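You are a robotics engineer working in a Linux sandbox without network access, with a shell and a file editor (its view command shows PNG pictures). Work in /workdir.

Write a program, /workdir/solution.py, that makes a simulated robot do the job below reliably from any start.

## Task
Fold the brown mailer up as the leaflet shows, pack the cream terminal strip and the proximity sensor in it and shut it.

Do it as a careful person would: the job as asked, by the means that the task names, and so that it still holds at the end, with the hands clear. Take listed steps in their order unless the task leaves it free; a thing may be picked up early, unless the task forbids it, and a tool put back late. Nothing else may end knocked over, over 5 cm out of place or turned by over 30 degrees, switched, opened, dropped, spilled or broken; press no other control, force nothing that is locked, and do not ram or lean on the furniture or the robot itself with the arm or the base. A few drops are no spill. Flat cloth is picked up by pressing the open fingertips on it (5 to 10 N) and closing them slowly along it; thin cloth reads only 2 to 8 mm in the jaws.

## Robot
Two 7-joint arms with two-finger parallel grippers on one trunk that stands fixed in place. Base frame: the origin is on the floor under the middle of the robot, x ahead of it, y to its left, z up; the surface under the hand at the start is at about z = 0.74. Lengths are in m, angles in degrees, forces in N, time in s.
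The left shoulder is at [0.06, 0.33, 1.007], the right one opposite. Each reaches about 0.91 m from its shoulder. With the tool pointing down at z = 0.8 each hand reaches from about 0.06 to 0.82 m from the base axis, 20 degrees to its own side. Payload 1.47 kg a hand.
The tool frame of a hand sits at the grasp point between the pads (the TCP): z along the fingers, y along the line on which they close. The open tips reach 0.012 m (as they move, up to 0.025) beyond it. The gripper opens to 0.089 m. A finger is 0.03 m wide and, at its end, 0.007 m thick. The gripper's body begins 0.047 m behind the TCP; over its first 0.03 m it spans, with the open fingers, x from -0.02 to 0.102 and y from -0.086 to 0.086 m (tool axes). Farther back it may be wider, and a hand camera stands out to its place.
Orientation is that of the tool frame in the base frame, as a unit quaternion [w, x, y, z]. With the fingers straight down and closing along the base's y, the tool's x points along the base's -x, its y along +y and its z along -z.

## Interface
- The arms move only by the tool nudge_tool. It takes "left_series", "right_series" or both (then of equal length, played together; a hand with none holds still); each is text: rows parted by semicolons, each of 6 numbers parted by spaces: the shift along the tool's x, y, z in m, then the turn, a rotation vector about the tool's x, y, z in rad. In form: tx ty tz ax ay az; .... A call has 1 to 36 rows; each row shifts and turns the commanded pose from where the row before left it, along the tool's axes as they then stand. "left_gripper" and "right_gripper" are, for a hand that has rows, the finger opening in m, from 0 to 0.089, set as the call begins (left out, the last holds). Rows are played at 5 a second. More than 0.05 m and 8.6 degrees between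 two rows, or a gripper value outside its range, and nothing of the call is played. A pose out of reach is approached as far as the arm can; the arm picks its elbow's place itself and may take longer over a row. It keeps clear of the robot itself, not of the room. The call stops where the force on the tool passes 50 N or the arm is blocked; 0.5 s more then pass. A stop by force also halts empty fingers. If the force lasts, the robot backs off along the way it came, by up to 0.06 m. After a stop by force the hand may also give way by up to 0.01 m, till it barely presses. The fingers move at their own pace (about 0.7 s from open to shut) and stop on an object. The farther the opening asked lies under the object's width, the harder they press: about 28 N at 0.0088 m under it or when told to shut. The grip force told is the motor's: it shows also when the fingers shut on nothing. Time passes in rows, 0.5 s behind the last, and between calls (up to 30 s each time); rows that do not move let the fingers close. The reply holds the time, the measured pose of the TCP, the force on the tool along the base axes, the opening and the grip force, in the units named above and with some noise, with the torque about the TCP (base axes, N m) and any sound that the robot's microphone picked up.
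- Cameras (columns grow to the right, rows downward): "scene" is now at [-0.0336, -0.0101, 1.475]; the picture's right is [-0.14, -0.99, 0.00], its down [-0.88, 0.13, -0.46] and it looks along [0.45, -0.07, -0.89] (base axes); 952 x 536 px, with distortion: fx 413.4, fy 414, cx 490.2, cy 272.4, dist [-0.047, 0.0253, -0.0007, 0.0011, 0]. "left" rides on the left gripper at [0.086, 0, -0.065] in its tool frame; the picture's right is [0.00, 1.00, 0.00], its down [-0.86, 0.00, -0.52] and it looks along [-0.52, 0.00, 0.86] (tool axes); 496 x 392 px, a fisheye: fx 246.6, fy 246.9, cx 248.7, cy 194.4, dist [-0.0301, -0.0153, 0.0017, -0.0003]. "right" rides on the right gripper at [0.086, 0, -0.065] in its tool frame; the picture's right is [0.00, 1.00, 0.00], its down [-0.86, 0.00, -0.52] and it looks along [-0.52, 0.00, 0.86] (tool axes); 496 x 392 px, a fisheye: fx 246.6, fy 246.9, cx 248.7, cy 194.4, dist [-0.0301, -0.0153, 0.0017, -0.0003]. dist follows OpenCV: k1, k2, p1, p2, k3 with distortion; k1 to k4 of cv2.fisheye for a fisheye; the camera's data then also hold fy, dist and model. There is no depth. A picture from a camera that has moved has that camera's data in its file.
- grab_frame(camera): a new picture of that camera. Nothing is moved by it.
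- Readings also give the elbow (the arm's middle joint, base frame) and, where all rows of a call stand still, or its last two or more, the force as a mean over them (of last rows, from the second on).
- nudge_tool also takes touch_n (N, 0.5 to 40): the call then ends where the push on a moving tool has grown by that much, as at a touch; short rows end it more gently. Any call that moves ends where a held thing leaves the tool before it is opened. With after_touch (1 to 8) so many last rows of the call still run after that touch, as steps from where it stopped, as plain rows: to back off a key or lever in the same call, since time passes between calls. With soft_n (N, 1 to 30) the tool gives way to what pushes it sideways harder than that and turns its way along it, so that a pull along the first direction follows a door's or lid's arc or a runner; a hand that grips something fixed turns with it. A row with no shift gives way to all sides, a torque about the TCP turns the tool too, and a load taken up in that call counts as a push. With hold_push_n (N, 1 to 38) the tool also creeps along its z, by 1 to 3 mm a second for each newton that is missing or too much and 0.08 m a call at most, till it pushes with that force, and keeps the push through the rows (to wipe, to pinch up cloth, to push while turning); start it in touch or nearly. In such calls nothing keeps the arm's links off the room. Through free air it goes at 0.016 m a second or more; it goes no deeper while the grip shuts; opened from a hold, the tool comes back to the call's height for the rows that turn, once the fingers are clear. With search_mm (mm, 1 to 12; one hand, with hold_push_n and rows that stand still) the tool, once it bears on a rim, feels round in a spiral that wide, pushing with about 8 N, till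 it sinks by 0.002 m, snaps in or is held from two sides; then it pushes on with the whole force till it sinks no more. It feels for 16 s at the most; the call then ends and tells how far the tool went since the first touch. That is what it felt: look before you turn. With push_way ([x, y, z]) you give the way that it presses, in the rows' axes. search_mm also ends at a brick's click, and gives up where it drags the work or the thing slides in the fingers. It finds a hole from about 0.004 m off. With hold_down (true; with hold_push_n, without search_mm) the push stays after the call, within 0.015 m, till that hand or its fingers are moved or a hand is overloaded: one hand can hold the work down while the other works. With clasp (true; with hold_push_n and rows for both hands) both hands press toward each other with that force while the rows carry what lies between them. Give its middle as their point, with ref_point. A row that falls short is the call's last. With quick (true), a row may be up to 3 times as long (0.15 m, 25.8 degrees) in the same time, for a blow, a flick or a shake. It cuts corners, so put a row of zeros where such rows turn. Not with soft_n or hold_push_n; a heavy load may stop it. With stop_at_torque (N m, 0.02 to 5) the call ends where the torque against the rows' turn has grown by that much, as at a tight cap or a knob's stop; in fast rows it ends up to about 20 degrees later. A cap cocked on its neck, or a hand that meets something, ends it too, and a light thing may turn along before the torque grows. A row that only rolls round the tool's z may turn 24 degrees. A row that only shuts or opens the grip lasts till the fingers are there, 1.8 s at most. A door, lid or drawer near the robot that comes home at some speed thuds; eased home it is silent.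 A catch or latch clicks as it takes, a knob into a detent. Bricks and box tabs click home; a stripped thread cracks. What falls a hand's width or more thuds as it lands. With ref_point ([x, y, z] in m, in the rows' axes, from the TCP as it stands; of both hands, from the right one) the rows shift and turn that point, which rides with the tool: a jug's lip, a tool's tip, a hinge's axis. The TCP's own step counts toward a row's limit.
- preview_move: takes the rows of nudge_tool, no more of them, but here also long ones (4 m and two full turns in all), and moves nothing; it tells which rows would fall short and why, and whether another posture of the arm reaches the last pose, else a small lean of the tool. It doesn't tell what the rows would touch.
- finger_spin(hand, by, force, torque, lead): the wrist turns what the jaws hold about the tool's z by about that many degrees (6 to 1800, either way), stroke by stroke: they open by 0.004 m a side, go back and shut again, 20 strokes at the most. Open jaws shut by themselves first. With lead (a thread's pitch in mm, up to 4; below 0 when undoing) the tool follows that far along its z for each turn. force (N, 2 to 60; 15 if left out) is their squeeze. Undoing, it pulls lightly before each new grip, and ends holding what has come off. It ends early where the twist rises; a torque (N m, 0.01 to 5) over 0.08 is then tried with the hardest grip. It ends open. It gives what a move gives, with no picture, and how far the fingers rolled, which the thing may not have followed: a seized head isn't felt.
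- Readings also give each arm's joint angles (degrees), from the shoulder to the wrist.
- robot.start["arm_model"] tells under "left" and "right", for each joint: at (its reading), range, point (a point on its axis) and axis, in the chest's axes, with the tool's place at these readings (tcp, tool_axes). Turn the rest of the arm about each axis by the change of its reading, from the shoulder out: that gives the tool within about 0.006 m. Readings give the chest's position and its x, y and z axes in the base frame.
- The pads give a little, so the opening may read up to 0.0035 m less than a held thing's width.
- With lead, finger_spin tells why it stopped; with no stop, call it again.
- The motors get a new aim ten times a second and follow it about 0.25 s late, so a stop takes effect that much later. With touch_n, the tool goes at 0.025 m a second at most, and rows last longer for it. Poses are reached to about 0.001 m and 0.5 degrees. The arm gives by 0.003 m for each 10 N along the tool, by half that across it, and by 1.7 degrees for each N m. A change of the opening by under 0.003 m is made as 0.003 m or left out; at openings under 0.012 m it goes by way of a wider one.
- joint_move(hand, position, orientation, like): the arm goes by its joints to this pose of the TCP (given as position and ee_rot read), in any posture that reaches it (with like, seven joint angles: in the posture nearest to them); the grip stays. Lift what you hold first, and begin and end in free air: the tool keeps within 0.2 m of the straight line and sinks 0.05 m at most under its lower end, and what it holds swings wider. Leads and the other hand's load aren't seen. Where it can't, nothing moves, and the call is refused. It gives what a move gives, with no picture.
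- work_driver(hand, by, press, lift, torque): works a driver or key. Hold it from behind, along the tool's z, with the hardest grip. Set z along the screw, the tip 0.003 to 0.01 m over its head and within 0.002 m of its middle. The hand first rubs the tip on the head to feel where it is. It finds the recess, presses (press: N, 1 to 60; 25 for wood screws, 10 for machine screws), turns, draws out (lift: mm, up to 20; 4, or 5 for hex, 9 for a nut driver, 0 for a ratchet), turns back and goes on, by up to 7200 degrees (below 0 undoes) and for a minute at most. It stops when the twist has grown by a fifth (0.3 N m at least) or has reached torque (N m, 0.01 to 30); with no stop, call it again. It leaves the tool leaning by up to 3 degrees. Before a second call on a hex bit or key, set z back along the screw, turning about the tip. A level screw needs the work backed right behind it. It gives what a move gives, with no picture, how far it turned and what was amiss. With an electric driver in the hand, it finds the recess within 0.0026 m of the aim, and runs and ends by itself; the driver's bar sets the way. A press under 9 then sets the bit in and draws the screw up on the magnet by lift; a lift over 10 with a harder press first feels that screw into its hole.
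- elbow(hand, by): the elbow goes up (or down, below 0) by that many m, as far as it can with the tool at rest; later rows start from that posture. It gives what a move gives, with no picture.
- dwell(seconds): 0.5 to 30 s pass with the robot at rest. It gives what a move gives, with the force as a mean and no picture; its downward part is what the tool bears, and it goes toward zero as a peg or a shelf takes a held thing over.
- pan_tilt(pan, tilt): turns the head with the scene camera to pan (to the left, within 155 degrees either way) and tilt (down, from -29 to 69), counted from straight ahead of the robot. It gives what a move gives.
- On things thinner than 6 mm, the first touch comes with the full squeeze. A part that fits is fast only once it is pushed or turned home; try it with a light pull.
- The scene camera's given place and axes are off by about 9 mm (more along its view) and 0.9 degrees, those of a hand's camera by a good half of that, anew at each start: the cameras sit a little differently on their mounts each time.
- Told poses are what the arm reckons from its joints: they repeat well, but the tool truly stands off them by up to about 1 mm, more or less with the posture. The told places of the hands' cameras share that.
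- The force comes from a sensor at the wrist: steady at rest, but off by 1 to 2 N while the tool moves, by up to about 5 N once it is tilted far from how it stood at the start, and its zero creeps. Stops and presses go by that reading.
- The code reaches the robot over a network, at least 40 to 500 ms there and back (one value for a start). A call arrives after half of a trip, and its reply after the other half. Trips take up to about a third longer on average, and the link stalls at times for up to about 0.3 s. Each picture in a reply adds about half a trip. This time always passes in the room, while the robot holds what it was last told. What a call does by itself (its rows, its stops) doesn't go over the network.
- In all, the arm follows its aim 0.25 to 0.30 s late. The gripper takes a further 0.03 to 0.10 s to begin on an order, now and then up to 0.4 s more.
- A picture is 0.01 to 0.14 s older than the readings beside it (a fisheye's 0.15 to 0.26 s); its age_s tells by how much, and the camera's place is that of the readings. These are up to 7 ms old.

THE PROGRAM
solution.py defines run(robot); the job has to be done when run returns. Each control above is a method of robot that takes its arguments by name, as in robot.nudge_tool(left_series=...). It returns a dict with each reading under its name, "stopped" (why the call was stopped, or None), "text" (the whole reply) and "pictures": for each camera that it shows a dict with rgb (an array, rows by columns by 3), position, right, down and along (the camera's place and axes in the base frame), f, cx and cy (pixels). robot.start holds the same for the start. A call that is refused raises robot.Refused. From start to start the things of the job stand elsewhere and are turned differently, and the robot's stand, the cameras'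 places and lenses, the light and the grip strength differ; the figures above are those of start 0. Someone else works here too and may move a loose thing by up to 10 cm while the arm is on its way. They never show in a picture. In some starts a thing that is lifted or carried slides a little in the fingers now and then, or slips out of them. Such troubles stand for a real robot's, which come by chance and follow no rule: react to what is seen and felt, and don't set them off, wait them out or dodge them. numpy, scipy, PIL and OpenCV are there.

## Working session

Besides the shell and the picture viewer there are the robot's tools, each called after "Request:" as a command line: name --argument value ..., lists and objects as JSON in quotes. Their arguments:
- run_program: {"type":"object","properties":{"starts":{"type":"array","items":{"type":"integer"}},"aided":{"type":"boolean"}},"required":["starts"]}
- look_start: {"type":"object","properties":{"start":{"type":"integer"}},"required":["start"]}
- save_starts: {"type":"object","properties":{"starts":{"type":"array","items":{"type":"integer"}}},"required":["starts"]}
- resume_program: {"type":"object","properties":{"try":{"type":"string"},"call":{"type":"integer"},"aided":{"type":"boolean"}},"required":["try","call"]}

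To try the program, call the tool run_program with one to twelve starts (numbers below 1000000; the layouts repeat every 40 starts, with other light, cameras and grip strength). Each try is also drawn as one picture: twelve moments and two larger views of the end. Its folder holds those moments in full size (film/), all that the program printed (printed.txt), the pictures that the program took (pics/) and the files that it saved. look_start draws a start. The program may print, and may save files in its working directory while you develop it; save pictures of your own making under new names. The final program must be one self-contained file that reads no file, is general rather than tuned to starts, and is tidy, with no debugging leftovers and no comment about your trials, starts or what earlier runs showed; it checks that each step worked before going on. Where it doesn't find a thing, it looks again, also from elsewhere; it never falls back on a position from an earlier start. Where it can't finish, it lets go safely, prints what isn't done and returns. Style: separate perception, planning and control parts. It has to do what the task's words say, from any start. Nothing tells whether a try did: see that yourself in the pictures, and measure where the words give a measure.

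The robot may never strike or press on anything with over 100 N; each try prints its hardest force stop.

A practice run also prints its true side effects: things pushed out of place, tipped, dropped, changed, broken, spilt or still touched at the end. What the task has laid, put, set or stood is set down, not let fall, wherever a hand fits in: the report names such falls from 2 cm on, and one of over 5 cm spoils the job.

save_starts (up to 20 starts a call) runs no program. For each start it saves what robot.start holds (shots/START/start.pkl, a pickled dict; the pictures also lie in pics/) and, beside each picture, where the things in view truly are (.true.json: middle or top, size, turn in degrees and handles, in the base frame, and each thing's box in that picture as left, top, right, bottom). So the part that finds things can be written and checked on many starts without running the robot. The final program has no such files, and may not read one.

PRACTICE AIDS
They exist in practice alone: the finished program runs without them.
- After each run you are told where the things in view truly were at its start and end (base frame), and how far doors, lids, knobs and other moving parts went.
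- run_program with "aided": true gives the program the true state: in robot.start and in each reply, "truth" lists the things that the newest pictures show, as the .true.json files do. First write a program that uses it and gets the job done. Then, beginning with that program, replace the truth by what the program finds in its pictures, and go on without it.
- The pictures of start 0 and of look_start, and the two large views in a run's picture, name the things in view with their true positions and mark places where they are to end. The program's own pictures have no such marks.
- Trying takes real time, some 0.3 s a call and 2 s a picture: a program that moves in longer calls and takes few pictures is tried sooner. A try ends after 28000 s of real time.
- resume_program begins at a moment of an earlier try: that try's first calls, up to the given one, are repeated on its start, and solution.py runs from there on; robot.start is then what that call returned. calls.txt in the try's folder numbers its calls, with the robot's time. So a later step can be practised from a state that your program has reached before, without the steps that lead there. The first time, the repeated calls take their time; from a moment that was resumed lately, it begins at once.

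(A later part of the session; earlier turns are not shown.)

```bash
cd /workdir; cat src/d_ways.py
```

```text
# ======================================================================================
# Planning: the ways of the tool, in the mailer's frame
#
# A way is a dict of legs, each a list of poses, in the order in which they are travelled.
# ======================================================================================

NEAR, OUTWARD, FAR, INWARD = 0, -90, 180, 90
NEAR_JAW = np.array([-1, 0, 0])
FINGER_END = np.array([(x, y, z) for x in (-15, 15) for y, z in ((0, 0), (4, 0), (7, -4))], float)
BACK_CREASE = np.array([HALF_DEPTH, 0, CARD / 2])
UPRIGHT = {"front": 90, "back": 90}
OVERBEND = 144
FULL_OPENING = 88.0


def aim(side, camera, lean=0.0, pitch=0.0):
    """Fingers down with the camera on the named side; the wrist leans outward and pitches toward the lid."""
    return rx(-side * lean) @ ry(pitch) @ rz(side * camera) @ np.diag([-1.0, 1.0, -1.0])


def finger_length(opening):
    """How far the fingertips, which swing on links, reach beyond the TCP."""
    return 24.5 + np.sqrt(55 ** 2 - (opening / 2 - 9) ** 2) - np.sqrt(55 ** 2 - 9 ** 2)


def tips_at(point, rotation, opening=0.0, jaw=(0, 0, 0)):
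    """The pose with the middle between the fingertips at a point, or else the tip that lies toward jaw."""
    offset = (0, np.sign(rotation[:, 1] @ jaw) * opening / 2, finger_length(opening))
    return pose_of(np.asarray(point) - rotation @ offset, rotation)


def pushing(panel, spot, folds, rotation, opening=0.0):
    """The pose in which the shut fingers, or the near one of the open, touch a spot on a panel's outside."""
    pose = panel_poses(folds)[panel]
    signs = [np.sign(rotation[:, 1] @ NEAR_JAW)] if opening else [-1, 1]
    corners = np.vstack([FINGER_END * (1, sign, 1) for sign in signs])
    sunk = (corners @ rotation.T @ pose[:3, 2]).max()
    return tips_at(apply(pose, (*spot, -sunk)), rotation, opening, NEAR_JAW)


def pinching(panel, spot, folds, rotation):
    """The pose that pinches a spot; the rotation is the tool's for the panel standing upright."""
    pose = panel_poses(folds)[panel]
    return tips_at(apply(pose, (*spot, CARD / 2)), pose[:3, :3] @ ry(90 * np.sign(spot[0])) @ rotation)


def ways_to_survey(side):
    """Three places from which a hand's camera sees the blank from different sides."""
    return [{f"view {camera}": [tips_at((0, side * 50, 240), aim(side, camera, 12), FULL_OPENING)]
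             for camera in (25, 110, 195)}]


def way_to_press(point, rotation):
    """Down with shut fingers on a point."""
    pose = tips_at(point, rotation)
    pose = shifted(pose, (0, 0, abs(rotation[2, :2]) @ (15, 4)))
    return {"approach": [shifted(pose, (0, 0, 60)), shifted(pose, (0, 0, 12))], "touch": [shifted(pose, (0, 0, -6))],
            "leave": [shifted(pose, (0, 0, 60))]}


def ways_to_hold_back_wall(side):
    return [way_to_press((98, side * 8, CARD), aim(side, FAR, lean, pitch)) for pitch, lean in ((16, 25), (10, 25), (6, 35))]


def ways_to_hold_outer_wall(side):
    return [way_to_press((0, side * 143, CARD), aim(side, OUTWARD, 30))]


def ways_to_hold_wall_top(side):
    return [way_to_press((-32, side * 87.5, SIDE_HEIGHT), aim(side, FAR, 45))]


LIFT_OPENING, SCOOP_OPENING = 60, 70
LIFT_ANGLES = (0, 10, 24, 38, 52)
LIFT_RETURN, RAISED = 36, 88
DRAWN_BACK = (-25, 0, 0)
UNHELD = "lay"


def front_edge(tilt):
    """The middle of the front wall's free edge when the floor is tilted up about the back crease."""
    return apply(about(BACK_CREASE, ry(tilt)), (-FRONT_EDGE, 0, CARD / 2))


def front_pinch(side, camera, tilt, wall, lean=15):
    """The pinch on the front wall, which stands at the angle wall while the floor is tilted."""
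    pose = pinching("front", (-HALF_DEPTH - 31, side * 27), {"front": wall - tilt}, aim(side, camera, lean))
    return about(BACK_CREASE, ry(tilt)) @ pose


def way_to_drag(side, camera, goal):
    """Drags the mailer by its upright front wall to the pose goal and overbends that wall there."""
    def pinch(wall):
        return goal @ front_pinch(side, camera, 0, wall)

    laid = shifted(front_pinch(side, camera, 0, RAISED), DRAWN_BACK)
    return {"drag": [shifted(pose, (0, 0, 3)) for pose in (laid, pinch(RAISED))] + [pinch(RAISED)],
            "bend": [pinch(wall) for wall in span(RAISED, OVERBEND, 4)],
            "ease": [pinch(wall) for wall in span(OVERBEND, 87, 4)],
            "leave": [shifted(pinch(87), (-4, 0, 60))]}


def ways_to_lift(side, goal):
    """Lifts the front edge by friction, gets a pad behind it, pinches the wall and rocks the floor down."""
    def way(camera):
        def pad(x, z):
            return tips_at((x, side * 27, z), aim(side, camera, pitch=-5), LIFT_OPENING, NEAR_JAW)

        def rub(tilt):
            return shifted(pad(-FRONT_EDGE, 0), front_edge(tilt) - front_edge(0))

        def scoop(tilt):
            rotation = aim(side, camera, pitch=-15)
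            point = front_edge(tilt) + (-2, side * 27, 0) + (12 + tilt / 4.5) * rotation[:, 2]
            return tips_at(point, rotation, SCOOP_OPENING, NEAR_JAW)

        legs = {"approach": [pad(-108, 60), pad(-108, 12)], "touch": [pad(-108, -3)],
                "seat": [pad(-108, 8), pad(-125, 8), pad(-125, 0), pad(-FRONT_EDGE - 1, 0)]}
        for low, high in zip(LIFT_ANGLES, LIFT_ANGLES[1:]):
            legs[f"lift {high}"] = [rub(tilt) for tilt in np.linspace(low, high, 11)[1:]]
        behind = shifted(scoop(10), (-14, 0, 0))
        return {**legs,
                "lower": [rub(tilt) for tilt in span(LIFT_ANGLES[-1], LIFT_RETURN, 2)],
                "free": [shifted(rub(LIFT_RETURN), (-45, 0, 5))],
                "scoop": [shifted(behind, (0, 0, 80)), behind] + [scoop(tilt) for tilt in span(7, 74, 3)],
                "pinch": [front_pinch(side, camera, RAISED, RAISED, 0)],
                "rock": [front_pinch(side, camera, tilt, RAISED, (RAISED - tilt) * 15 / (RAISED - 45))
                         for tilt in span(RAISED, 45, 3)],
                UNHELD: [shifted(front_pinch(side, camera, tilt, RAISED), DRAWN_BACK) for tilt in range(45, -1, -3)],
                **way_to_drag(side, camera, goal)}

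    return [way(OUTWARD), way(INWARD)]


def ways_to_bend_back_wall(side, rest):
    """Hooks behind the tuck's edge, brings the lid upright, slides down behind it and overbends the wall."""
    def way(camera, lean, swing):
        def hook(angle):
            edge = BACK_CREASE + ry(-angle) @ (TUCK_EDGE - HALF_DEPTH, side * 35, 0)
            swung = rz(side * swing * np.clip((85 - angle) / 40, 0, 1))
            rotation = ry(max(0, angle - 70) / 2) @ swung @ aim(side, camera, lean)
            return tips_at(edge + (8 + abs(rotation[0, :2]) @ (15, 5), 0, -26), rotation)

        def push(angle, radius, pitch):
            return pushing("back", (HALF_DEPTH + radius, side * 10), {"back": angle}, ry(pitch) @ aim(side, camera, lean))

        first = hook(rest - 7)
        return {"approach": [shifted(first, (-40, side * 140, 70)), shifted(first, (0, side * 110, 15)), first],
                "raise": [hook(angle) for angle in span(rest - 7, 100, 3)] + [push(105, 180, 15), push(106, 52, 15)],
                "bend": [push(angle, 52, 15 - (angle - 106) / 2) for angle in span(106, OVERBEND, 3)],
                "ease": [push(angle, 52, 15 - (angle - 106) / 2) for angle in span(OVERBEND, 106, 4)]
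                + [push(106, 190, 15)] + [shifted(hook(angle), (0, 0, -8)) for angle in span(106, 70, 4)],
                "leave": [shifted(hook(70), (5, 0, 60))]}

    return [way(camera, lean, swing) for lean, swing in ((20, 0), (35, 22)) for camera in (OUTWARD, INWARD)]


def ways_to_pinch_front(side, wall):
    def pinch(angle, radius):
        return pinching("front", (-HALF_DEPTH - radius, side * 27), {"front": angle}, aim(side, OUTWARD, 20))

    return [{"approach": [pinch(wall, 110), pinch(wall, 30)], "set": [pinch(89.5, 29.5)], "leave": [pinch(87, 110)]}]


def ways_to_pinch_tuck(side, wall):
    """Straddles the tuck's edge, draws the leaning lid upright and pinches the tuck."""
    def straddle(angle, radius, pitch=0):
        point = BACK_CREASE + ry(-angle) @ (radius, side * 40, 0)
        return tips_at(point, aim(side, OUTWARD, 20, pitch))

    over = shifted(straddle(wall, 200, -5), (5, 0, 0))
    return [{"approach": [shifted(over, (0, 0, 55)), over] + [straddle(angle, 195) for angle in span(wall, 89, 3)],
             "set": [straddle(92, 193, -2)], "leave": [straddle(88, 262)]}]


def ways_to_fold_ears(side, folds):
    """Sweeps each ear round, at first by its far end, where the hand keeps clear of the lid's wing."""
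    legs, outside = {}, (0, side * 55, 22)
    for wall, end, swing in (("back", 1, 15), ("front", -1, 0)):
        ear, rotation = f"{NAME[side]} {wall} ear", rz(side * swing) @ aim(side, NEAR, 55)

        def push(angle):
            spot = (end * (HALF_DEPTH + 26), side * (EAR_Y + np.interp(angle, (25, 85), (41, 30))))
            return pushing(ear, spot, {**folds, ear: angle}, rotation)

        legs[f"bend {wall}"] = [shifted(push(-20), outside)] + [push(angle) for angle in span(-26, 148, 6)]
        legs[f"ease {wall}"] = [push(angle) for angle in span(148, 70, 8)] + [shifted(push(70), outside)]
    return [legs]


def rolled(side, pose, angle):
    """A hand's pose once it has tipped the mailer, about the crease on its own side, by an angle."""
    return shifted(about(np.array([0, side * 95.0, CARD / 2]), rx(-side * angle)) @ pose, (0, 0, min(angle / 4, 1.5)))


TIPPED = 13
EXACTING = ("over", "roll")
# The inner fingertip's y and z and the hand's lean; while the wall is rolled in, the opening comes first.
OVER_THE_WALL = ((142, 98, 50), (97, 110, 42), (68, 104, 34), (50, 88, 27), (42, 68, 20))
ROLL_IN = ((60, 41, 52, 18), (55, 44, 46, 15), (49, 48, 40, 12), (42, 54, 33, 9), (35, 61, 27.5, 6),
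           (29, 67, 24, 3), (23, 72.5, 23.5, 0), (17, 78.5, 24.5, 0), (4, 87.8, 26.5, 0))


def ways_to_roll_in(side):
    """Raises a side wall from below, rolls its inner wall in between the jaws and presses it home."""
    def way(camera, x, pitch):
        def tip(y, z, lean, opening=0):
            rotation = aim(side, camera, lean, pitch)
            return tips_at((x, side * y, z), rotation, opening, (0, -side, 0))

        def top(z):
            return shifted(tip(89.8, z, 0), (-x - 15, 0, -15 * cos_sin(pitch)[1]))

        roll = [tip(y, z, lean, opening) for opening, y, z, lean in ROLL_IN]
        return {"approach": [tip(255, 100, 55), tip(255, 48, 55)],
                "under": [tip(196, 44, 55), tip(192, 52, 55)],
                "raise": [tip(172, 77, 55), tip(140, 98, 50)],
                "over": [tip(y, z, lean, ROLL_IN[0][0]) for y, z, lean in OVER_THE_WALL],
                "roll": roll, "rock": [about(np.array([0, side * HALF_WIDTH, 26]), rx(-side * 8)) @ roll[-1]],
                "clear": [tip(89.8, 88, 0), top(80)], "press": [top(58)], "leave": [top(110)]}

    return [way(NEAR, -5, -10), way(FAR, -20, -20)]


def ways_to_scan(side):
    """Two places from which a hand's camera sees the table beside the mailer."""
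    return [{f"view {y}": [tips_at((0, side * y, 270), aim(side, OUTWARD), FULL_OPENING)] for y in (330, 200)}]


def fouls(pose, opening, points):
    """How many of some points lie within the hand's outline."""
    x, y, z = apply(np.linalg.inv(pose), points).T
    fingers = (abs(x) < 18) & (abs(y) < opening / 2 + np.interp(z, (-55, -30, -15), (55, 25, 14))) & (-70 < z) & (z < 26)
    body = (np.hypot(x / 0.8, y) < 52) & (z < -45)
    camera = (-60 < x) & (x < 112) & (abs(y) < 23) & (-126 < z) & (z < -60)
    return (fingers | body | camera).sum()


def lies_clear(part, foot):
    """Whether a part on the mailer's floor leaves room for the tuck and the wings to come down."""
    x, y, _ = part.corners(foot).T
    return -HALF_DEPTH + 6 < x.min() and x.max() < HALF_DEPTH + 3 and abs(y).max() < WING_Y - 6


def place_for(part, packed):
    """Where across the floor to lay a part, with room for a finger between it and the other one."""
    taken = [y for other, foot in packed.items() if other != part for y in other.corners(foot)[:, 1]]

    def room(y):
        return min(max(min(taken) - y, y - max(taken)), part.width / 2 + 16) if taken else 0

    return max(range(-50, 51), key=lambda y: room(y) - abs(y - 23 * part.side) / 100)


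def shift_away_from(foot):
    """How far sideways the mailer has to go for a hand to get at a part beside it; zero if there is room."""
    x, y = foot[:2, 3]
    return y - np.copysign(200, y) if abs(x) < 140 and abs(y) < 175 else 0


def grasp_of(part):
    """The tool's pose over the spot by which a part is held; the part lies along x, with the camera toward -x."""
    return tips_at((0, 0, 5.5), aim(LEFT, NEAR, pitch=-12), part.width)


def ways_to_pack(side, part, foot, opening, place, folds):
    """Takes a part that lies at the pose foot, by either end, and lays it near the back wall, at a place across the floor.

    With no place given, it is only laid beside the mailer, the other way round, to be taken anew.
    """
    def way(end):
        take = foot @ pose_of((part.grip_at, 0, 0), rz(90 - 90 * end)) @ grasp_of(part)
        aside = pose_of((3, side * 195, 0), rz(180 * (place is None))) @ grasp_of(part)
        out = side * max(250, side * take[1, 3])
        legs = {"hover": [shifted(take, (0, 0, height)) for height in (230, 115)],
                "take": [shifted(take, (0, 0, 30)), take], "lift": [shifted(take, (0, 0, 87))],
                "bring": [shifted(take, (0, out - take[1, 3], 87)), shifted(aside, (0, side * 55, 87))],
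                "put aside": [shifted(aside, (0, 0, height)) for height in (87, -5)]}
        if place is None:
            return legs
        lay = shifted(grasp_of(part), (HALF_DEPTH - 10.5 - part.length / 2, place, CARD))
        return {**legs, "carry": [shifted(lay, (0, 0, 84))], "lower": [shifted(lay, (0, 0, -5))],
                "leave": [shifted(lay, (-2, 0, 40)), shifted(lay, (-12, 0, 110))]}

    def fouling(way):
        poses = densify(way["hover"][0], way["take"] + way["lift"] + way["bring"], 25, 10)
        return sum(fouls(pose, opening, points) for pose in poses)

    points = np.vstack(Mailer(0, 0, 0, folds).rims((CARD / 2,))) - (0, 0, TABLE_Z)
    points = points[points[:, 2] > 3 * CARD]
    ways = sorted((way(1), way(-1)), key=fouling)
    return [way for way in ways if not fouling(way)] or ways[:1]


def ways_to_look_inside(side):
    return [{"view": [tips_at((-10, -side * 55, 255), aim(side, OUTWARD), FULL_OPENING)]}]


WING_OPENING = 56
WING_SQUEEZE = ((36, 50), (20, 52), (0, 55))


def ways_to_fold_wing(side):
    """Sweeps a wing round with the near finger and squeezes it against the lid."""
    rotation, wing = aim(side, INWARD, 78), f"{NAME[side]} wing"

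    def push(angle):
        return pushing(wing, (178, side * (WING_Y + 40)), {**UPRIGHT, wing: angle}, rotation, WING_OPENING)

    def jaws(x, y, opening):
        return tips_at((x, side * y, 123 + (y - 48) / 5), rotation, opening)

    return [{"bend": [shifted(push(-20), (0, side * 45, 10))] + [push(angle) for angle in span(-25, 135, 5)],
             "squeeze": [jaws(x, 48, opening) for opening, x in WING_SQUEEZE],
             "leave": [jaws(50, 50, 24), jaws(50, 110, 24), jaws(55, 160, 24)]}]


def ways_to_fold_tuck(side, folds):
    def pinch(angle, y=50, lying=UPRIGHT):
        return pinching("tuck", (TUCK_CREASE + 44, side * y), {**lying, "tuck": angle}, aim(side, OUTWARD, 86))

    return [{"approach": [pinch(0, 130, folds), pinch(0, 50, folds)], "set": [shifted(pinch(0), (0, 0, -1))],
             "bend": [pinch(angle) for angle in span(0, 122, 4)],
             "ease": [pinch(angle) for angle in span(122, 74, 4)], "leave": [pinch(74, 140)]}]


STRADDLE_OPENING, TUCKED_IN = 50, 69
STRADDLE_LEANS = (0, -13, 15)


def ways_to_lower_lid(side, start=0, leans=STRADDLE_LEANS):
    """Straddles the corner of lid and tuck, bends the tuck in and lowers the lid till the tuck is inside."""
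    def way(lean):
        def push(lid, tuck, radius=43):
            rotation = ry(10 + 0.62 * max(0, tuck - 90) - 0.9 * lid) @ aim(side, OUTWARD, lean)
            return pushing("tuck", (TUCK_CREASE + radius, side * 25), {**UPRIGHT, "lid": lid, "tuck": tuck},
                           rotation, STRADDLE_OPENING)

        last = push(TUCKED_IN, 114, 38)
        return {"approach": [shifted(push(start, 55), (0, 0, 50)), push(start, 55)],
                "bend": [push(start, tuck) for tuck in span(55, 114, 4)],
                "lower": [push(lid, 114, 43 - max(0, lid - 64)) for lid in span(start, TUCKED_IN, 2.5)],
                "leave": [shifted(last, (-10, 0, 10)), shifted(last, (-48, side * 20, 75))]}

    return [way(lean) for lean in leans]


def ways_to_press_lid(side):
    """Comes from the top of the side wall, takes the lid over from the other hand and presses it home."""
    def push(lid):
        rotation = ry(90 - lid) @ aim(side, FAR, 35)
        return pushing("lid", (TUCK_CREASE - 15, side * 50), {**UPRIGHT, "lid": lid}, rotation)

    return [{"approach": [tips_at((-32, side * 115, 105), aim(side, FAR, 45)),
                          tips_at((-30, side * 110, 135), aim(side, FAR, 35)), push(54)],
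             "take over": [push(lid) for lid in span(54, 74, 2)], "press": [push(lid) for lid in span(74, 96, 2)],
             "leave": [shifted(push(90), (0, 0, 50))]}]


def ways_to_look_at_lid(side):
    return [{"view": [tips_at((-10, side * 170, 170), aim(side, OUTWARD, 20), FULL_OPENING)]}]
```

```bash
cd /workdir; cat src/e_postures.py src/f_control.py
```

```text
# ======================================================================================
# Planning: where to work, and the postures of the arms
# ======================================================================================

EDGE_MARGIN = 38


def choose_work_place(table, mailer):
    """A place for the mailer in easy reach, with room for its flaps, for the hands and for the drag there.

    The arms are alike, not mirrored, and share the work best with the mailer turned a little to the left.
    """
    def area_within(points, frame, boxes):
        return np.any([within(points, frame, *box) for box in boxes], axis=0).sum() * WORKSPACE.cell ** 2

    def cost(place):
        drag = [blend(mailer.frame, place.frame, share) for share in (0.25, 0.5, 0.75)]
        swept = sum(area_within(table.low, frame, [(64, 232), (100, 146)]) for frame in drag)
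        crowded = (area_within(table.low, place.frame, [(75, 245), (135, 190)])
                   + area_within(table.tall, place.frame, [(215, 170), (110, 330)]))
        cramped = area_within(table.tall, place.frame, [(245, 200), (110, 470)])
        awkward = ((place.x - 475) / 35) ** 2 + (place.y / 90) ** 2 + ((place.yaw - 6 - place.y / 50) / 3) ** 2
        return awkward + swept / 200 + crowded / 100 + cramped / 3000

    first = max(410, table.edge + EDGE_MARGIN + HALF_DEPTH)
    places = product(first + np.arange(0, 110, 12), range(-180, 181, 15), (0, 3, 6, 9))
    return min((Mailer(*place) for place in places), key=cost)


ARM_RADII = np.array([60, 60, 62, 55, 50, 50, 55, 48, 45, 50, 42, 28])
HEAD_POST = (-70.0, 0.0, 40.0)


def fold_margin(joints):
    """How much farther the elbow can fold before the wrist meets the upper arm, whose housing bulges to one side."""
    upper, fore = cos_sin(np.maximum(joints[:, [2, 4]], 0))[1].T ** 2
    return 180 - upper * (12 + 11 * fore) - joints[:, 3]


class Arm:
    """An arm's kinematics, for many postures at once."""

    def __init__(self, start, side):
        model = start["arm_model"][NAME[side]]
        chest = pose_of(1000 * np.array(start["chest position"]), np.array(start["chest axes"]).T)
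        axes = np.array(model["axis"]) @ chest[:3, :3].T
        self.zero, self.limits = np.array(model["at"]), np.array(model["range"])
        self.points = apply(chest, 1000 * np.array(model["point"]))
        self.axes = axes / np.linalg.norm(axes, axis=1, keepdims=True)
        tool_axes = Rotation.from_matrix(np.array(model["tool_axes"]).T).as_matrix()
        self.tool = chest @ pose_of(1000 * np.array(model["tcp"]), tool_axes)

    def chain(self, joints):
        """The tool's position and rotation, and the point and axis of each joint."""
        rotation, shift, points, axes = np.tile(np.eye(3), (len(joints), 1, 1)), 0, [], []
        for point, axis, change in zip(self.points, self.axes, np.radians(joints - self.zero).T):
            points.append(rotation @ point + shift)
            axes.append(rotation @ axis)
            rotation = rotation @ Rotation.from_rotvec(np.outer(change, axis)).as_matrix()
            shift = points[-1] - rotation @ point
        return rotation @ self.tool[:3, 3] + shift, rotation @ self.tool[:3, :3], np.stack(points, 1), np.stack(axes, 1)

    def solve(self, joints, pose, rounds):
        """Moves postures to a pose by the least turn of the joints, as the robot does; also gives their miss."""
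        for left in range(rounds, -1, -1):
            position, rotation, points, axes = self.chain(joints)
            miss = np.c_[pose[..., :3, 3] - position, 300 * rotvec(pose[..., :3, :3] @ rotation.transpose(0, 2, 1))]
            if not left:
                return joints, np.linalg.norm(miss, axis=1)
            effect = np.concatenate([np.cross(axes, position[:, None] - points), 300 * axes], axis=2)
            damped = effect.transpose(0, 2, 1) @ effect + 20 * np.eye(6)
            change = np.degrees(effect @ np.linalg.solve(damped, miss[..., None]))[..., 0]
            change /= np.maximum(1, abs(change).max(axis=1, keepdims=True) / 20)
            joints = np.clip(joints + change, *self.limits.T)

    def postures(self, pose):
        """A spread of the postures that reach a pose without the upper arm twisted round."""
        seeds = [(shoulder, 20, twist, 100, forearm, 70, roll) for shoulder in range(-90, 91, 30)
                 for twist in (-70, -25, 25, 70) for forearm in (-60, 60) for roll in (-110, 0, 110)]
        joints, miss = self.solve(np.array(seeds, float), pose, 25)
        joints = joints[(miss < 1) & (abs(joints[:, 2]) < 85)]
        return joints[np.unique(np.round(joints / 25), axis=0, return_index=True)[1]]

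    def balls(self, joints):
        """The middles of the balls, of ARM_RADII, that stand for the arm from the upper arm to the camera."""
        position, rotation, points, axes = self.chain(joints)
        shoulder, upper, elbow, wrist = points[:, 0], points[:, 2], points[:, 3], points[:, 4]
        fore = wrist + axes[:, 4] * ((elbow - wrist) * axes[:, 4]).sum(axis=1, keepdims=True)
        hand = [position + rotation @ spot for spot in ((0, 0, -247), (0, 0, -175), (0, 0, -100), (0, 0, -35), (88, 0, -82))]
        return np.stack([(shoulder + upper) / 2, upper, elbow, 0.8 * fore + 0.2 * wrist, 0.55 * fore + 0.45 * wrist,
                         0.3 * fore + 0.7 * wrist, wrist, *hand], axis=1)


@dataclass(frozen=True)
class Option:
    """A way, with the arm's posture at home as it sets out and its posture at work, before it leaves."""
    cost: float
    way: dict
    at_home: np.ndarray
    at_work: np.ndarray


def least_cost(options):
    return min((option.cost for option in options), default=np.inf)


class Planner:
    """Chooses among ways, and the posture in which to begin one, by following them through in thought."""

    def __init__(self, start):
        self.arms = {side: Arm(start, side) for side in NAME}
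        self.room, self.middle = (-650.0, 650.0), 0.0
        posts = [((*arm.points[0, :2], 68.0), TABLE_Z + 290) for arm in self.arms.values()] + [(HEAD_POST, TABLE_Z + 760)]
        self.body = np.array([(x, y, z, radius) for (x, y, radius), top in posts for z in np.arange(TABLE_Z, top, 55)])

    def home(self, side, rotation):
        """The hand's pose out at its own side, where the arm can change its posture freely."""
        y = np.clip(side * max(300, side * self.middle + 390), self.room[0] + 240, self.room[1] - 240)
        return pose_of((*((410, y) + 120 * rotation[:2, 2]), TABLE_Z + 320), rotation)

    def balls(self, side, joints):
        """The balls (x, y, z, radius) that stand for an arm in one posture."""
        return np.c_[self.arms[side].balls(joints[None])[0], ARM_RADII]

    def wants(self, side, joints, other):
        """How much too near postures come to the body, the other arm, the table and its ends, and the joints' limits."""
        arm = self.arms[side]
        balls = arm.balls(joints)

        def clearance(things, first):
            distance = np.linalg.norm(balls[:, first:, None] - things[:, :3], axis=3)
            return (distance - ARM_RADII[first:, None] - things[:, 3]).min(axis=(1, 2))

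        low, high = self.room
        inside = (np.minimum(balls[..., 1] - low, high - balls[..., 1]) - ARM_RADII).min(axis=1)
        height = (balls[:, :7, 2] - ARM_RADII[:7]).min(axis=1) - TABLE_Z
        margin = np.minimum(joints - arm.limits[:, 0], arm.limits[:, 1] - joints).min(axis=1)
        return np.c_[(50 - clearance(self.body, 2)) / 25, (45 - clearance(self.balls(-side, other), 0)) / 12,
                     (40 - inside) / 20, (150 - height) / 50, (20 - margin) / 8,
                     (45 - joints[:, 3]) / 15, (25 - joints[:, 5]) / 15, (8 - fold_margin(joints)) / 3]

    def strain(self, side, joints, other):
        return (np.maximum(self.wants(side, joints, other), 0) ** 2).sum(axis=1)

    def stages(self, side, start, joints, count):
        """Even stages from start to each of several postures, with the tool on a straight line: poses, postures, misses."""
        arm, shares = self.arms[side], np.linspace(0, 1, count + 1)[:, None, None]
        between = (start + shares * (joints - start)).reshape(-1, 7)
        position, rotation = arm.chain(between)[:2]
        first, *_, last = position.reshape(count + 1, -1, 3)
        poses = np.tile(np.eye(4), (len(between), 1, 1))
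        poses[:, :3, :3], poses[:, :3, 3] = rotation, (first + shares * (last - first)).reshape(-1, 3)
        return poses, *arm.solve(between, poses, 4)

    def swing(self, side, start, joints, other):
        """The cost of going by the joints from start to each of several postures."""
        _, stages, miss = self.stages(side, start, joints, 8)
        strain = (self.strain(side, stages, other) + miss / 4).reshape(-1, len(joints))
        return strain.max(axis=0) - strain[0] + np.linalg.norm(joints - start, axis=1) / 1000

    def follow(self, side, joints, start, poses, other, exacting):
        """Takes several postures from the pose start through others: their worst strain, their travel, their ends.

        On an exacting leg the wrist has to stay well bent, because near straight the tool strays from its way.
        """
        worst, travel = np.zeros((2, len(joints)))
        for pose in densify(start, poses, 28, 7):
            moved, miss = self.arms[side].solve(joints, pose, 3)
            travel += np.linalg.norm(moved - joints, axis=1)
            joints = moved
            straight = exacting * (np.maximum(22 - joints[:, 5], 0) / 7) ** 2
            worst = np.maximum(worst, self.strain(side, joints, other) + straight + 2 * miss)
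        return worst, travel, joints

    def options(self, side, ways, frame, start, others):
        """The options for going one of the ways from the posture start, best first; earlier ways are liked better.

        others tells how the other arm stands, from which leg on; None names the way out from home.
        The arm never takes up a posture exactly, so each counts as the worst of itself and two neighbours.
        """
        arm, found = self.arms[side], []
        for number, way in enumerate(ways):
            legs = {name: [frame @ pose for pose in leg] for name, leg in way.items()}
            poses = sum(legs.values(), [])
            pose, other = self.home(side, poses[0][:3, :3]), others[None]
            at_home = arm.postures(pose)
            if not len(at_home):
                continue
            at_work = joints = arm.solve(np.vstack([at_home + (off, 0, 0, 0, 0, 0, 0) for off in (0, -8, 8)]), pose, 3)[0]
            costs, worst = np.tile(self.swing(side, start, at_home, other), 3) + number / 2, 0
            for name, leg in {**legs, "home": [self.home(side, poses[-1][:3, :3])]}.items():
                other, at_work = others.get(name, other), joints if name == "leave" else at_work
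                strain, travel, joints = self.follow(side, joints, pose, leg, other, name in EXACTING)
                costs, worst, pose = costs + travel / 600, np.maximum(worst, strain), leg[-1]
            costs = (costs + worst).reshape(3, -1).max(axis=0)
            found += [Option(cost, way, *postures) for cost, *postures in zip(costs, at_home, at_work)]
        return sorted(found, key=lambda option: option.cost)

    def making_room(self, side, options, ways, frame, other):
        """The best of a holding hand's options, ranked together with what the other hand has to do beside it."""
        def cost(holding, parked):
            return least_cost(self.options(-side, ways, frame, other, {None: holding, UNHELD: parked}))

        ranked, unhindered = [], options and cost(options[0].at_home, options[0].at_home)
        for option in options[:10]:
            if option.cost + unhindered + 1.5 < least_cost(ranked):
                ranked.append(replace(option, cost=option.cost + cost(option.at_work, option.at_home)))
        return sorted(ranked, key=lambda option: option.cost)


# ======================================================================================
# Control
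# ======================================================================================

ROWS_A_CALL = 36


class Rig:
    """Turns poses into the robot's calls and keeps its latest readings."""

    def __init__(self, robot):
        self.robot, self.readings, self.clicks = robot, robot.start, 0
        self.aims = {side: self.pose(side) for side in NAME}

    def read(self, side, name):
        return np.array(self.readings[f"{NAME[side]}_{name}"])

    def pose(self, side):
        w, x, y, z = self.read(side, "ee_rot")
        return pose_of(1000 * self.read(side, "position"), Rotation.from_quat([x, y, z, w]).as_matrix())

    def opening(self, side):
        return 1000 * float(self.read(side, "opening"))

    def force(self, side):
        return self.read(side, "wrist_force")

    def joints(self, side):
        return self.read(side, "joint angles")

    def call(self, control, **arguments):
        """Runs one of the robot's controls and gives why it stopped, or None."""
        try:
            self.readings = getattr(self.robot, control)(**arguments)
        except self.robot.Refused as refusal:
            raise Failed(f"the robot refused {control}: {refusal}") from refusal
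        self.clicks += sum(line.count("click") for line in self.readings["text"].splitlines() if line.startswith("heard"))
        return self.readings["stopped"]

    def picture(self, camera):
        return self.robot.grab_frame(camera=camera)["pictures"][camera]

    def wait(self, seconds):
        self.call("dwell", seconds=seconds)

    def settle(self, side):
        """Reckons further rows from where the tool is measured to be."""
        self.aims[side] = self.pose(side)

    def play(self, side, poses, grip=None, **options):
        """Plays one row for each pose and gives why the hand stopped, or None."""
        if grip is not None:
            options[f"{NAME[side]}_gripper"] = grip / 1000
        for first in range(0, len(poses), ROWS_A_CALL):
            part = poses[first:first + ROWS_A_CALL]
            steps = [np.linalg.solve(before, after) for before, after in zip([self.aims[side]] + part, part)]
            rows = [" ".join(f"{value:.6f}" for value in (*step[:3, 3] / 1000, *rotvec(step[:3, :3]))) for step in steps]
            stopped = self.call("nudge_tool", **{f"{NAME[side]}_series": "; ".join(rows)}, **options)
            self.aims[side] = part[-1]
            if "out of reach" in self.readings["text"]:
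                stopped = stopped or (gap(self.pose(side), part[-1])[0] > 10 and "the pose is out of reach")
                self.settle(side)
            if stopped:
                self.settle(side)
                return stopped
        return None

    def move(self, side, poses, grip=None, step=20.0, turn_step=6.0):
        """Goes through poses. A flap that leaves the open jaws is no reason to stop."""
        way = densify(self.aims[side], poses, step, turn_step)
        for _ in range(3):
            stopped = self.play(side, way, grip)
            if not stopped:
                return
            if "left the tool" not in stopped:
                break
            nearest = int(np.argmin([sum(gap(self.aims[side], pose)) for pose in way]))
            way = densify(self.aims[side], way[nearest:], step + 1, turn_step + 1)
        raise Failed(f"the {NAME[side]} hand was held up: {stopped}")

    def grip(self, side, opening):
        self.play(side, [self.aims[side]] * 2, opening)

    def touch(self, side, poses, force, step=2.5):
        """Goes gently through poses till the push has grown by force; tells whether it did."""
        return bool(self.play(side, densify(self.aims[side], poses, step, 3), touch_n=force))

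    def push(self, side, poses, force, way, **options):
        """Plays rows while the tool keeps up a push along a way given in the base frame."""
        along = self.aims[side][:3, :3].T @ way / np.linalg.norm(way)
        return self.play(side, poses, hold_push_n=float(force), push_way=along.tolist(), **options)

    def press_down(self, side, force):
        """Keeps pressing down where the tool is, while the other hand works."""
        self.push(side, [self.aims[side]] * 5, force, (0, 0, -1), hold_down=True)
        self.settle(side)

    def swing(self, side, pose, joints):
        """Goes to a pose by the joints, into the posture nearest to the one given."""
        x, y, z, w = Rotation.from_matrix(pose[:3, :3]).as_quat().tolist()
        stopped = self.call("joint_move", hand=NAME[side], position=(pose[:3, 3] / 1000).tolist(),
                            orientation=[w, x, y, z], like=joints.tolist())
        self.settle(side)
        if stopped:
            raise Failed(f"the {NAME[side]} arm was held up: {stopped}")


class Trip:
    """A hand on a way, which is laid out in a frame."""

    def __init__(self, rig, side, way, frame):
        self.rig, self.side, self.way, self.frame = rig, side, way, frame

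    def poses(self, *legs):
        return [self.frame @ pose for leg in legs for pose in self.way[leg]]

    def go(self, *legs, **options):
        self.rig.move(self.side, self.poses(*legs), **options)

    def grip(self, opening):
        """Sets the jaws and gives the opening that they come to."""
        self.rig.grip(self.side, opening)
        return self.rig.opening(self.side)

    def touch(self, leg, force):
        """Feels along a leg; gives how far above its end the touch came, or None."""
        poses = self.poses(leg)
        if self.rig.touch(self.side, poses, force):
            return self.rig.pose(self.side)[2, 3] - poses[-1][2, 3]
        return None
```

```bash
cd /workdir; sed -n 1,330p src/g_job.py
```

```text
# ======================================================================================
# The job
# ======================================================================================

TRIES = 3
SET_TIME = 12
WORST_COST = 40
SHUT = 87


def holds_card(opening):
    return CARD - 1.6 < opening < CARD + 2.5


def holds_doubled_card(opening):
    return 2 * CARD - 1 < opening < 2 * CARD + 6


def holds(part, opening):
    return part.height - 7 < opening < part.width + 4


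class Job:
    """The steps of the leaflet, each checked before the next begins."""

    def __init__(self, robot):
        self.rig, self.sight, self.planner = Rig(robot), Sight(), Planner(robot.start)
        self.mailer = self.table = self.holder = self.carrier = None
        self.loose, self.packed = (), {}

    # ---- Looking

    def look(self, camera):
        if camera != "scene":
            self.rig.wait(0.5)
        return self.sight.view(camera, self.rig.picture(camera))

    def find_mailer(self, hands=()):
        """Looks where the mailer is now and how far its loose creases are bent; gives how far it has moved."""
        sight, before = self.sight, self.mailer
        views = [self.look(camera) for camera in ("scene", *(NAME[side] for side in hands))]
        mailer = sight.fit(views, before, creases=self.loose)
        if sight.agreement(views[0], mailer) < 0.85:
            rough = sight.search(views[0], sight.search(views[0], before, range(-48, 49, 6)), range(-6, 7, 3))
            anew = sight.fit(views, rough, creases=self.loose)
            mailer = max(mailer, anew, key=lambda guess: sight.agreement(views[0], guess))
        if sight.agreement(views[0], mailer) < 0.6:
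            raise Failed("the mailer is not seen in the shape that it should have")
        self.mailer = mailer
        distance, angle = gap(before.frame, mailer.frame)
        return distance + 2 * angle

    def expect(self, folds):
        self.mailer = self.mailer.folded(folds)

    # ---- Going out and coming home

    def options(self, side, ways, frame, others=None, beside=None):
        """A hand's options; beside are the ways of the other hand, if that is to work while this one holds."""
        joints, other = self.rig.joints(side), self.rig.joints(-side)
        options = self.planner.options(side, ways, frame, joints, {None: other, **(others or {})})
        return self.planner.making_room(side, options, beside, frame, other) if beside else options

    def swing(self, side, joints):
        """Changes an arm's posture, in stages so short that the tool strays little."""
        start = self.rig.joints(side)
        poses, postures, _ = self.planner.stages(side, start, joints[None], 1 + int(abs(joints - start)[:6].max() / 70))
        for pose, posture in zip(poses[1:], postures[1:]):
            self.rig.swing(side, pose, posture)

    def set_out(self, side, ways, opening, frame=None, **planning):
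        """Chooses a way and swings the arm, at home, into the posture for it."""
        frame = self.mailer.frame if frame is None else frame
        trouble = "no posture suits its way"
        for option in self.options(side, ways, frame, **planning)[:4]:
            if option.cost < WORST_COST:
                try:
                    self.swing(side, option.at_home)
                except Failed as failure:
                    trouble = failure
                    continue
                self.rig.grip(side, opening)
                return Trip(self.rig, side, option.way, frame)
        raise Failed(f"the {NAME[side]} hand cannot set out: {trouble}")

    def go_home(self, side):
        self.rig.settle(side)
        self.rig.move(side, [self.planner.home(side, self.rig.pose(side)[:3, :3])], step=40, turn_step=8)

    def stand_by(self):
        """Sends both hands home, to either side of where the mailer is now."""
        self.planner.middle = self.mailer.y
        for side in NAME:
            self.go_home(side)

    def let_go(self, trip, opening=None):
        if opening:
            trip.grip(opening)
        self.rig.settle(trip.side)
        trip.go("leave")
        self.go_home(trip.side)

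    def better_hand(self, working, holding):
        """The hand that had better work while the other holds; both kinds of ways are made for a given side."""
        frame = self.mailer.frame
        return min(NAME, key=lambda side: least_cost(self.options(-side, holding(-side), frame, beside=working(side))))

    def approach(self, side, make_ways, opening, beside):
        """Brings a hand up to the loose mailer, and starts afresh if that has been moved meanwhile."""
        for _ in range(TRIES):
            trip = self.set_out(side, make_ways(), opening, beside=beside())
            self.rig.move(side, trip.poses("approach")[:1], step=35)
            if self.find_mailer() < 12:
                trip.frame = self.mailer.frame
                trip.go("approach")
                return trip
            self.go_home(side)
            self.find_mailer()
        raise Failed("the mailer does not lie still")

    def hold_down(self, side, make_ways, force, leeway, beside):
        for _ in range(TRIES):
            trip = self.approach(side, make_ways, 0, beside)
            height = trip.touch("touch", 3)
            if height is not None and height < 11:
                self.rig.press_down(side, force)
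                if self.find_mailer() < leeway:
                    return trip
            self.let_go(trip)
            self.find_mailer()
        raise Failed(f"the {NAME[side]} hand does not get the mailer under its fingers")

    def pinch(self, side, make_ways, opening, beside):
        for _ in range(TRIES):
            trip = self.approach(side, make_ways, opening, beside)
            if holds_card(trip.grip(0)):
                trip.go("set", step=10, turn_step=3)
                return trip
            self.let_go(trip, opening)
            self.find_mailer()
        raise Failed(f"the {NAME[side]} hand does not get the card between its fingers")

    def pinch_front(self, side, beside):
        trip = self.pinch(side, lambda: ways_to_pinch_front(side, self.mailer.folds["front"]), 36, beside)
        self.expect({"front": 89.5})
        self.find_mailer()
        return trip

    # ---- The steps

    def survey(self):
        """Finds the blank and, from several sides, how the cameras sit."""
        rig, sight = self.rig, self.sight
        for side in NAME:
            pose = rig.pose(side)
            rig.move(side, [shifted(pose, (0, 0, max(0, TABLE_Z + 300 - pose[2, 3])))], FULL_OPENING)
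            self.go_home(side)
        for pan, tilt in ((0, 58), (-25, 55), (25, 55), (0, 40)):
            rig.call("pan_tilt", pan=pan, tilt=tilt)
            view = self.look("scene")
            self.mailer = sight.fit([view], sight.search(view, Mailer(450, 0, 0), range(-75, 76, 3)), 30)
            if sight.agreement(view, self.mailer) > 0.6:
                break
        else:
            raise Failed("the blank is not found")
        self.planner.room = sight.survey_table(view, self.mailer).ends
        self.stand_by()

        for _ in range(TRIES):
            views, middle = [self.look("scene")], pose_of((min(self.mailer.x + 20, 520), self.mailer.y, TABLE_Z))
            for side in NAME:
                trip = self.set_out(side, ways_to_survey(side), FULL_OPENING, middle)
                for leg in trip.way:
                    trip.go(leg, step=45, turn_step=8)
                    views.append(self.look(NAME[side]))
                self.go_home(side)
            views.append(self.look("scene"))
            mailer = sight.fit(views, self.mailer, 30, calibrate=True, reaches=(24, 12, 6, 3, 2))
            if min(sight.agreement(view, mailer) for view in views) > 0.85:
                self.mailer, self.table = mailer, sight.survey_table(views[-1], mailer)
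                return
            sight.mounts = Sight().mounts
            self.find_mailer()
        raise Failed("the pictures of the blank do not agree")

    def lift_front_edge(self, trip):
        """Rubs the front edge up with one fingertip, which presses toward the held back crease."""
        rig, side = self.rig, trip.side
        trip.go("approach", grip=LIFT_OPENING)
        rig.wait(0.5)
        zero = rig.force(side)
        height = trip.touch("touch", 2)
        if height is None or height > 12:
            return False
        frame, trip.frame = trip.frame, shifted(trip.frame, (0, 0, height - 2 * CARD))

        def rub(poses, tilt, force):
            way = frame[:3, :3] @ ry(tilt) @ (1, 0, 0)
            rig.push(side, poses, max(1, force - zero @ way), way)

        for _ in range(TRIES):
            trip.go("seat", step=4)
            seated = rig.pose(side)[2, 3]
            rub([rig.aims[side]] * 5, 0, 5.5)
            rides_up = rig.pose(side)[2, 3] > seated + 0.5
            if not rides_up:
                break
            rig.settle(side)
            trip.frame = shifted(trip.frame, (0, 0, -0.6))
        for low, high in zip(LIFT_ANGLES, LIFT_ANGLES[1:]):
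            rub(trip.poses(f"lift {high}"), (low + high) / 2 + 4, 5)
        rub(trip.poses("lower"), (LIFT_ANGLES[-1] + LIFT_RETURN) / 2 + 2, 3)
        rig.settle(side)
        trip.go("free")
        trip.frame = frame
        return True

    def raise_front_wall(self):
        rig, goal = self.rig, choose_work_place(self.table, self.mailer)

        def lifts(side):
            return ways_to_lift(side, np.linalg.solve(self.mailer.frame, goal.frame))

        side = self.better_hand(lifts, ways_to_hold_back_wall)
        parked = rig.joints(-side)
        for _ in range(TRIES):
            holder = self.hold_down(-side, lambda: ways_to_hold_back_wall(-side), 25, 6, lambda: lifts(side))
            trip = self.set_out(side, lifts(side), LIFT_OPENING, others={UNHELD: parked})
            if self.lift_front_edge(trip):
                trip.go("scoop", grip=SCOOP_OPENING, step=15)
                trip.go("pinch", step=6, turn_step=3)
                if holds_card(trip.grip(0)):
                    break
                trip.grip(SCOOP_OPENING)
            rig.move(side, [shifted(rig.aims[side], (0, 0, 60))])
            self.go_home(side)
            self.let_go(holder)
            self.find_mailer()
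        else:
            raise Failed("the front edge does not come up")
        rig.wait(SET_TIME)
        trip.go("rock")
        self.let_go(holder)
        trip.go(UNHELD)
        trip.go("drag", step=10, turn_step=3)
        trip.go("bend")
        rig.wait(SET_TIME)
        trip.go("ease")
        self.planner.middle = goal.y
        self.let_go(trip, 30)
        self.go_home(-side)
        self.mailer, self.loose = goal.folded({"front": 85, "back": 40}), ("back",)
        self.find_mailer([side])

    def raise_back_wall(self):
        def bends(side):
            return ways_to_bend_back_wall(side, self.mailer.folds["back"])

        side = self.better_hand(bends, ways_to_hold_outer_wall)
        holder = self.hold_down(-side, lambda: ways_to_hold_outer_wall(-side), 20, 14, lambda: bends(side))
        for _ in range(TRIES):
            trip = self.set_out(side, bends(side), 0)
            trip.go("approach")
            trip.go("raise", step=10)
            trip.go("bend")
            self.rig.wait(SET_TIME)
            trip.go("ease", step=12)
            self.let_go(trip)
            self.expect({"back": 80})
            self.find_mailer([side])
            if self.mailer.folds["back"] > 62:
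                self.let_go(holder)
                return
        raise Failed("the back wall does not stay up")

    def fold_ear(self, trip, wall):
        """Overbends an ear and tells whether it was felt to push back."""
        rig, side = self.rig, trip.side
        rig.move(side, trip.poses(f"bend {wall}")[:1], step=30)
        trip.go(f"bend {wall}", step=12)
        rig.wait(SET_TIME)
        bent = rig.force(side)
        trip.go(f"ease {wall}")
        rig.wait(1)
        return 0.4 < np.linalg.norm(bent - rig.force(side)) < 8

    def fold_ears(self, side):
        """Folds in the two ears on one side while the other hand holds the front wall; gives that hold."""
        holder = self.pinch_front(-side, lambda: ways_to_fold_ears(side, self.mailer.folds))
        walls = ["back", "front"]
        for _ in range(TRIES):
            trip = self.set_out(side, ways_to_fold_ears(side, self.mailer.folds), 0)
            walls = [wall for wall in walls if not self.fold_ear(trip, wall)]
            self.go_home(side)
            self.expect({f"{NAME[side]} {wall} ear": 83 for wall in ("back", "front") if wall not in walls})
            self.find_mailer()
            if not walls:
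                return holder
        raise Failed(f"the {NAME[side]} {walls[0]} ear does not fold")

    def raise_side_wall(self, trip, holder):
        """The holding hand tips the mailer, so that the other gets under the flat wall."""
        level = np.linalg.solve(trip.frame, self.rig.aims[holder.side])

        def tip_mailer(angles):
            self.rig.move(holder.side, [trip.frame @ rolled(holder.side, level, angle) for angle in angles])

        tip_mailer(span(0, TIPPED, 1.5))
        trip.go("approach", step=30)
        trip.go("under", step=10)
        tip_mailer(span(TIPPED, 0, 1.5))
        trip.go("raise", step=8)

    def flatten_side_wall(self, trip, clicks):
        """Squeezes the doubled wall flat. If its tabs jam on the floor, the hand rocks and the inner pad draws them up."""
        rig, side = self.rig, trip.side
        trip.grip(18)
        for _ in range(3 * TRIES):
            opening = trip.grip(0)
            if opening < 3 * CARD + 0.8 or rig.clicks > clicks:
                return
            if opening > 5 * CARD:
                trip.go("rock", turn_step=2)
            trip.grip(max(18, rig.opening(side) + 3))
            rig.move(side, trip.poses("roll")[-1:])

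    def roll_in(self, side, holder):
        """Raises a side wall, rolls its inner wall in and presses it; tells whether its tabs clicked home."""
```

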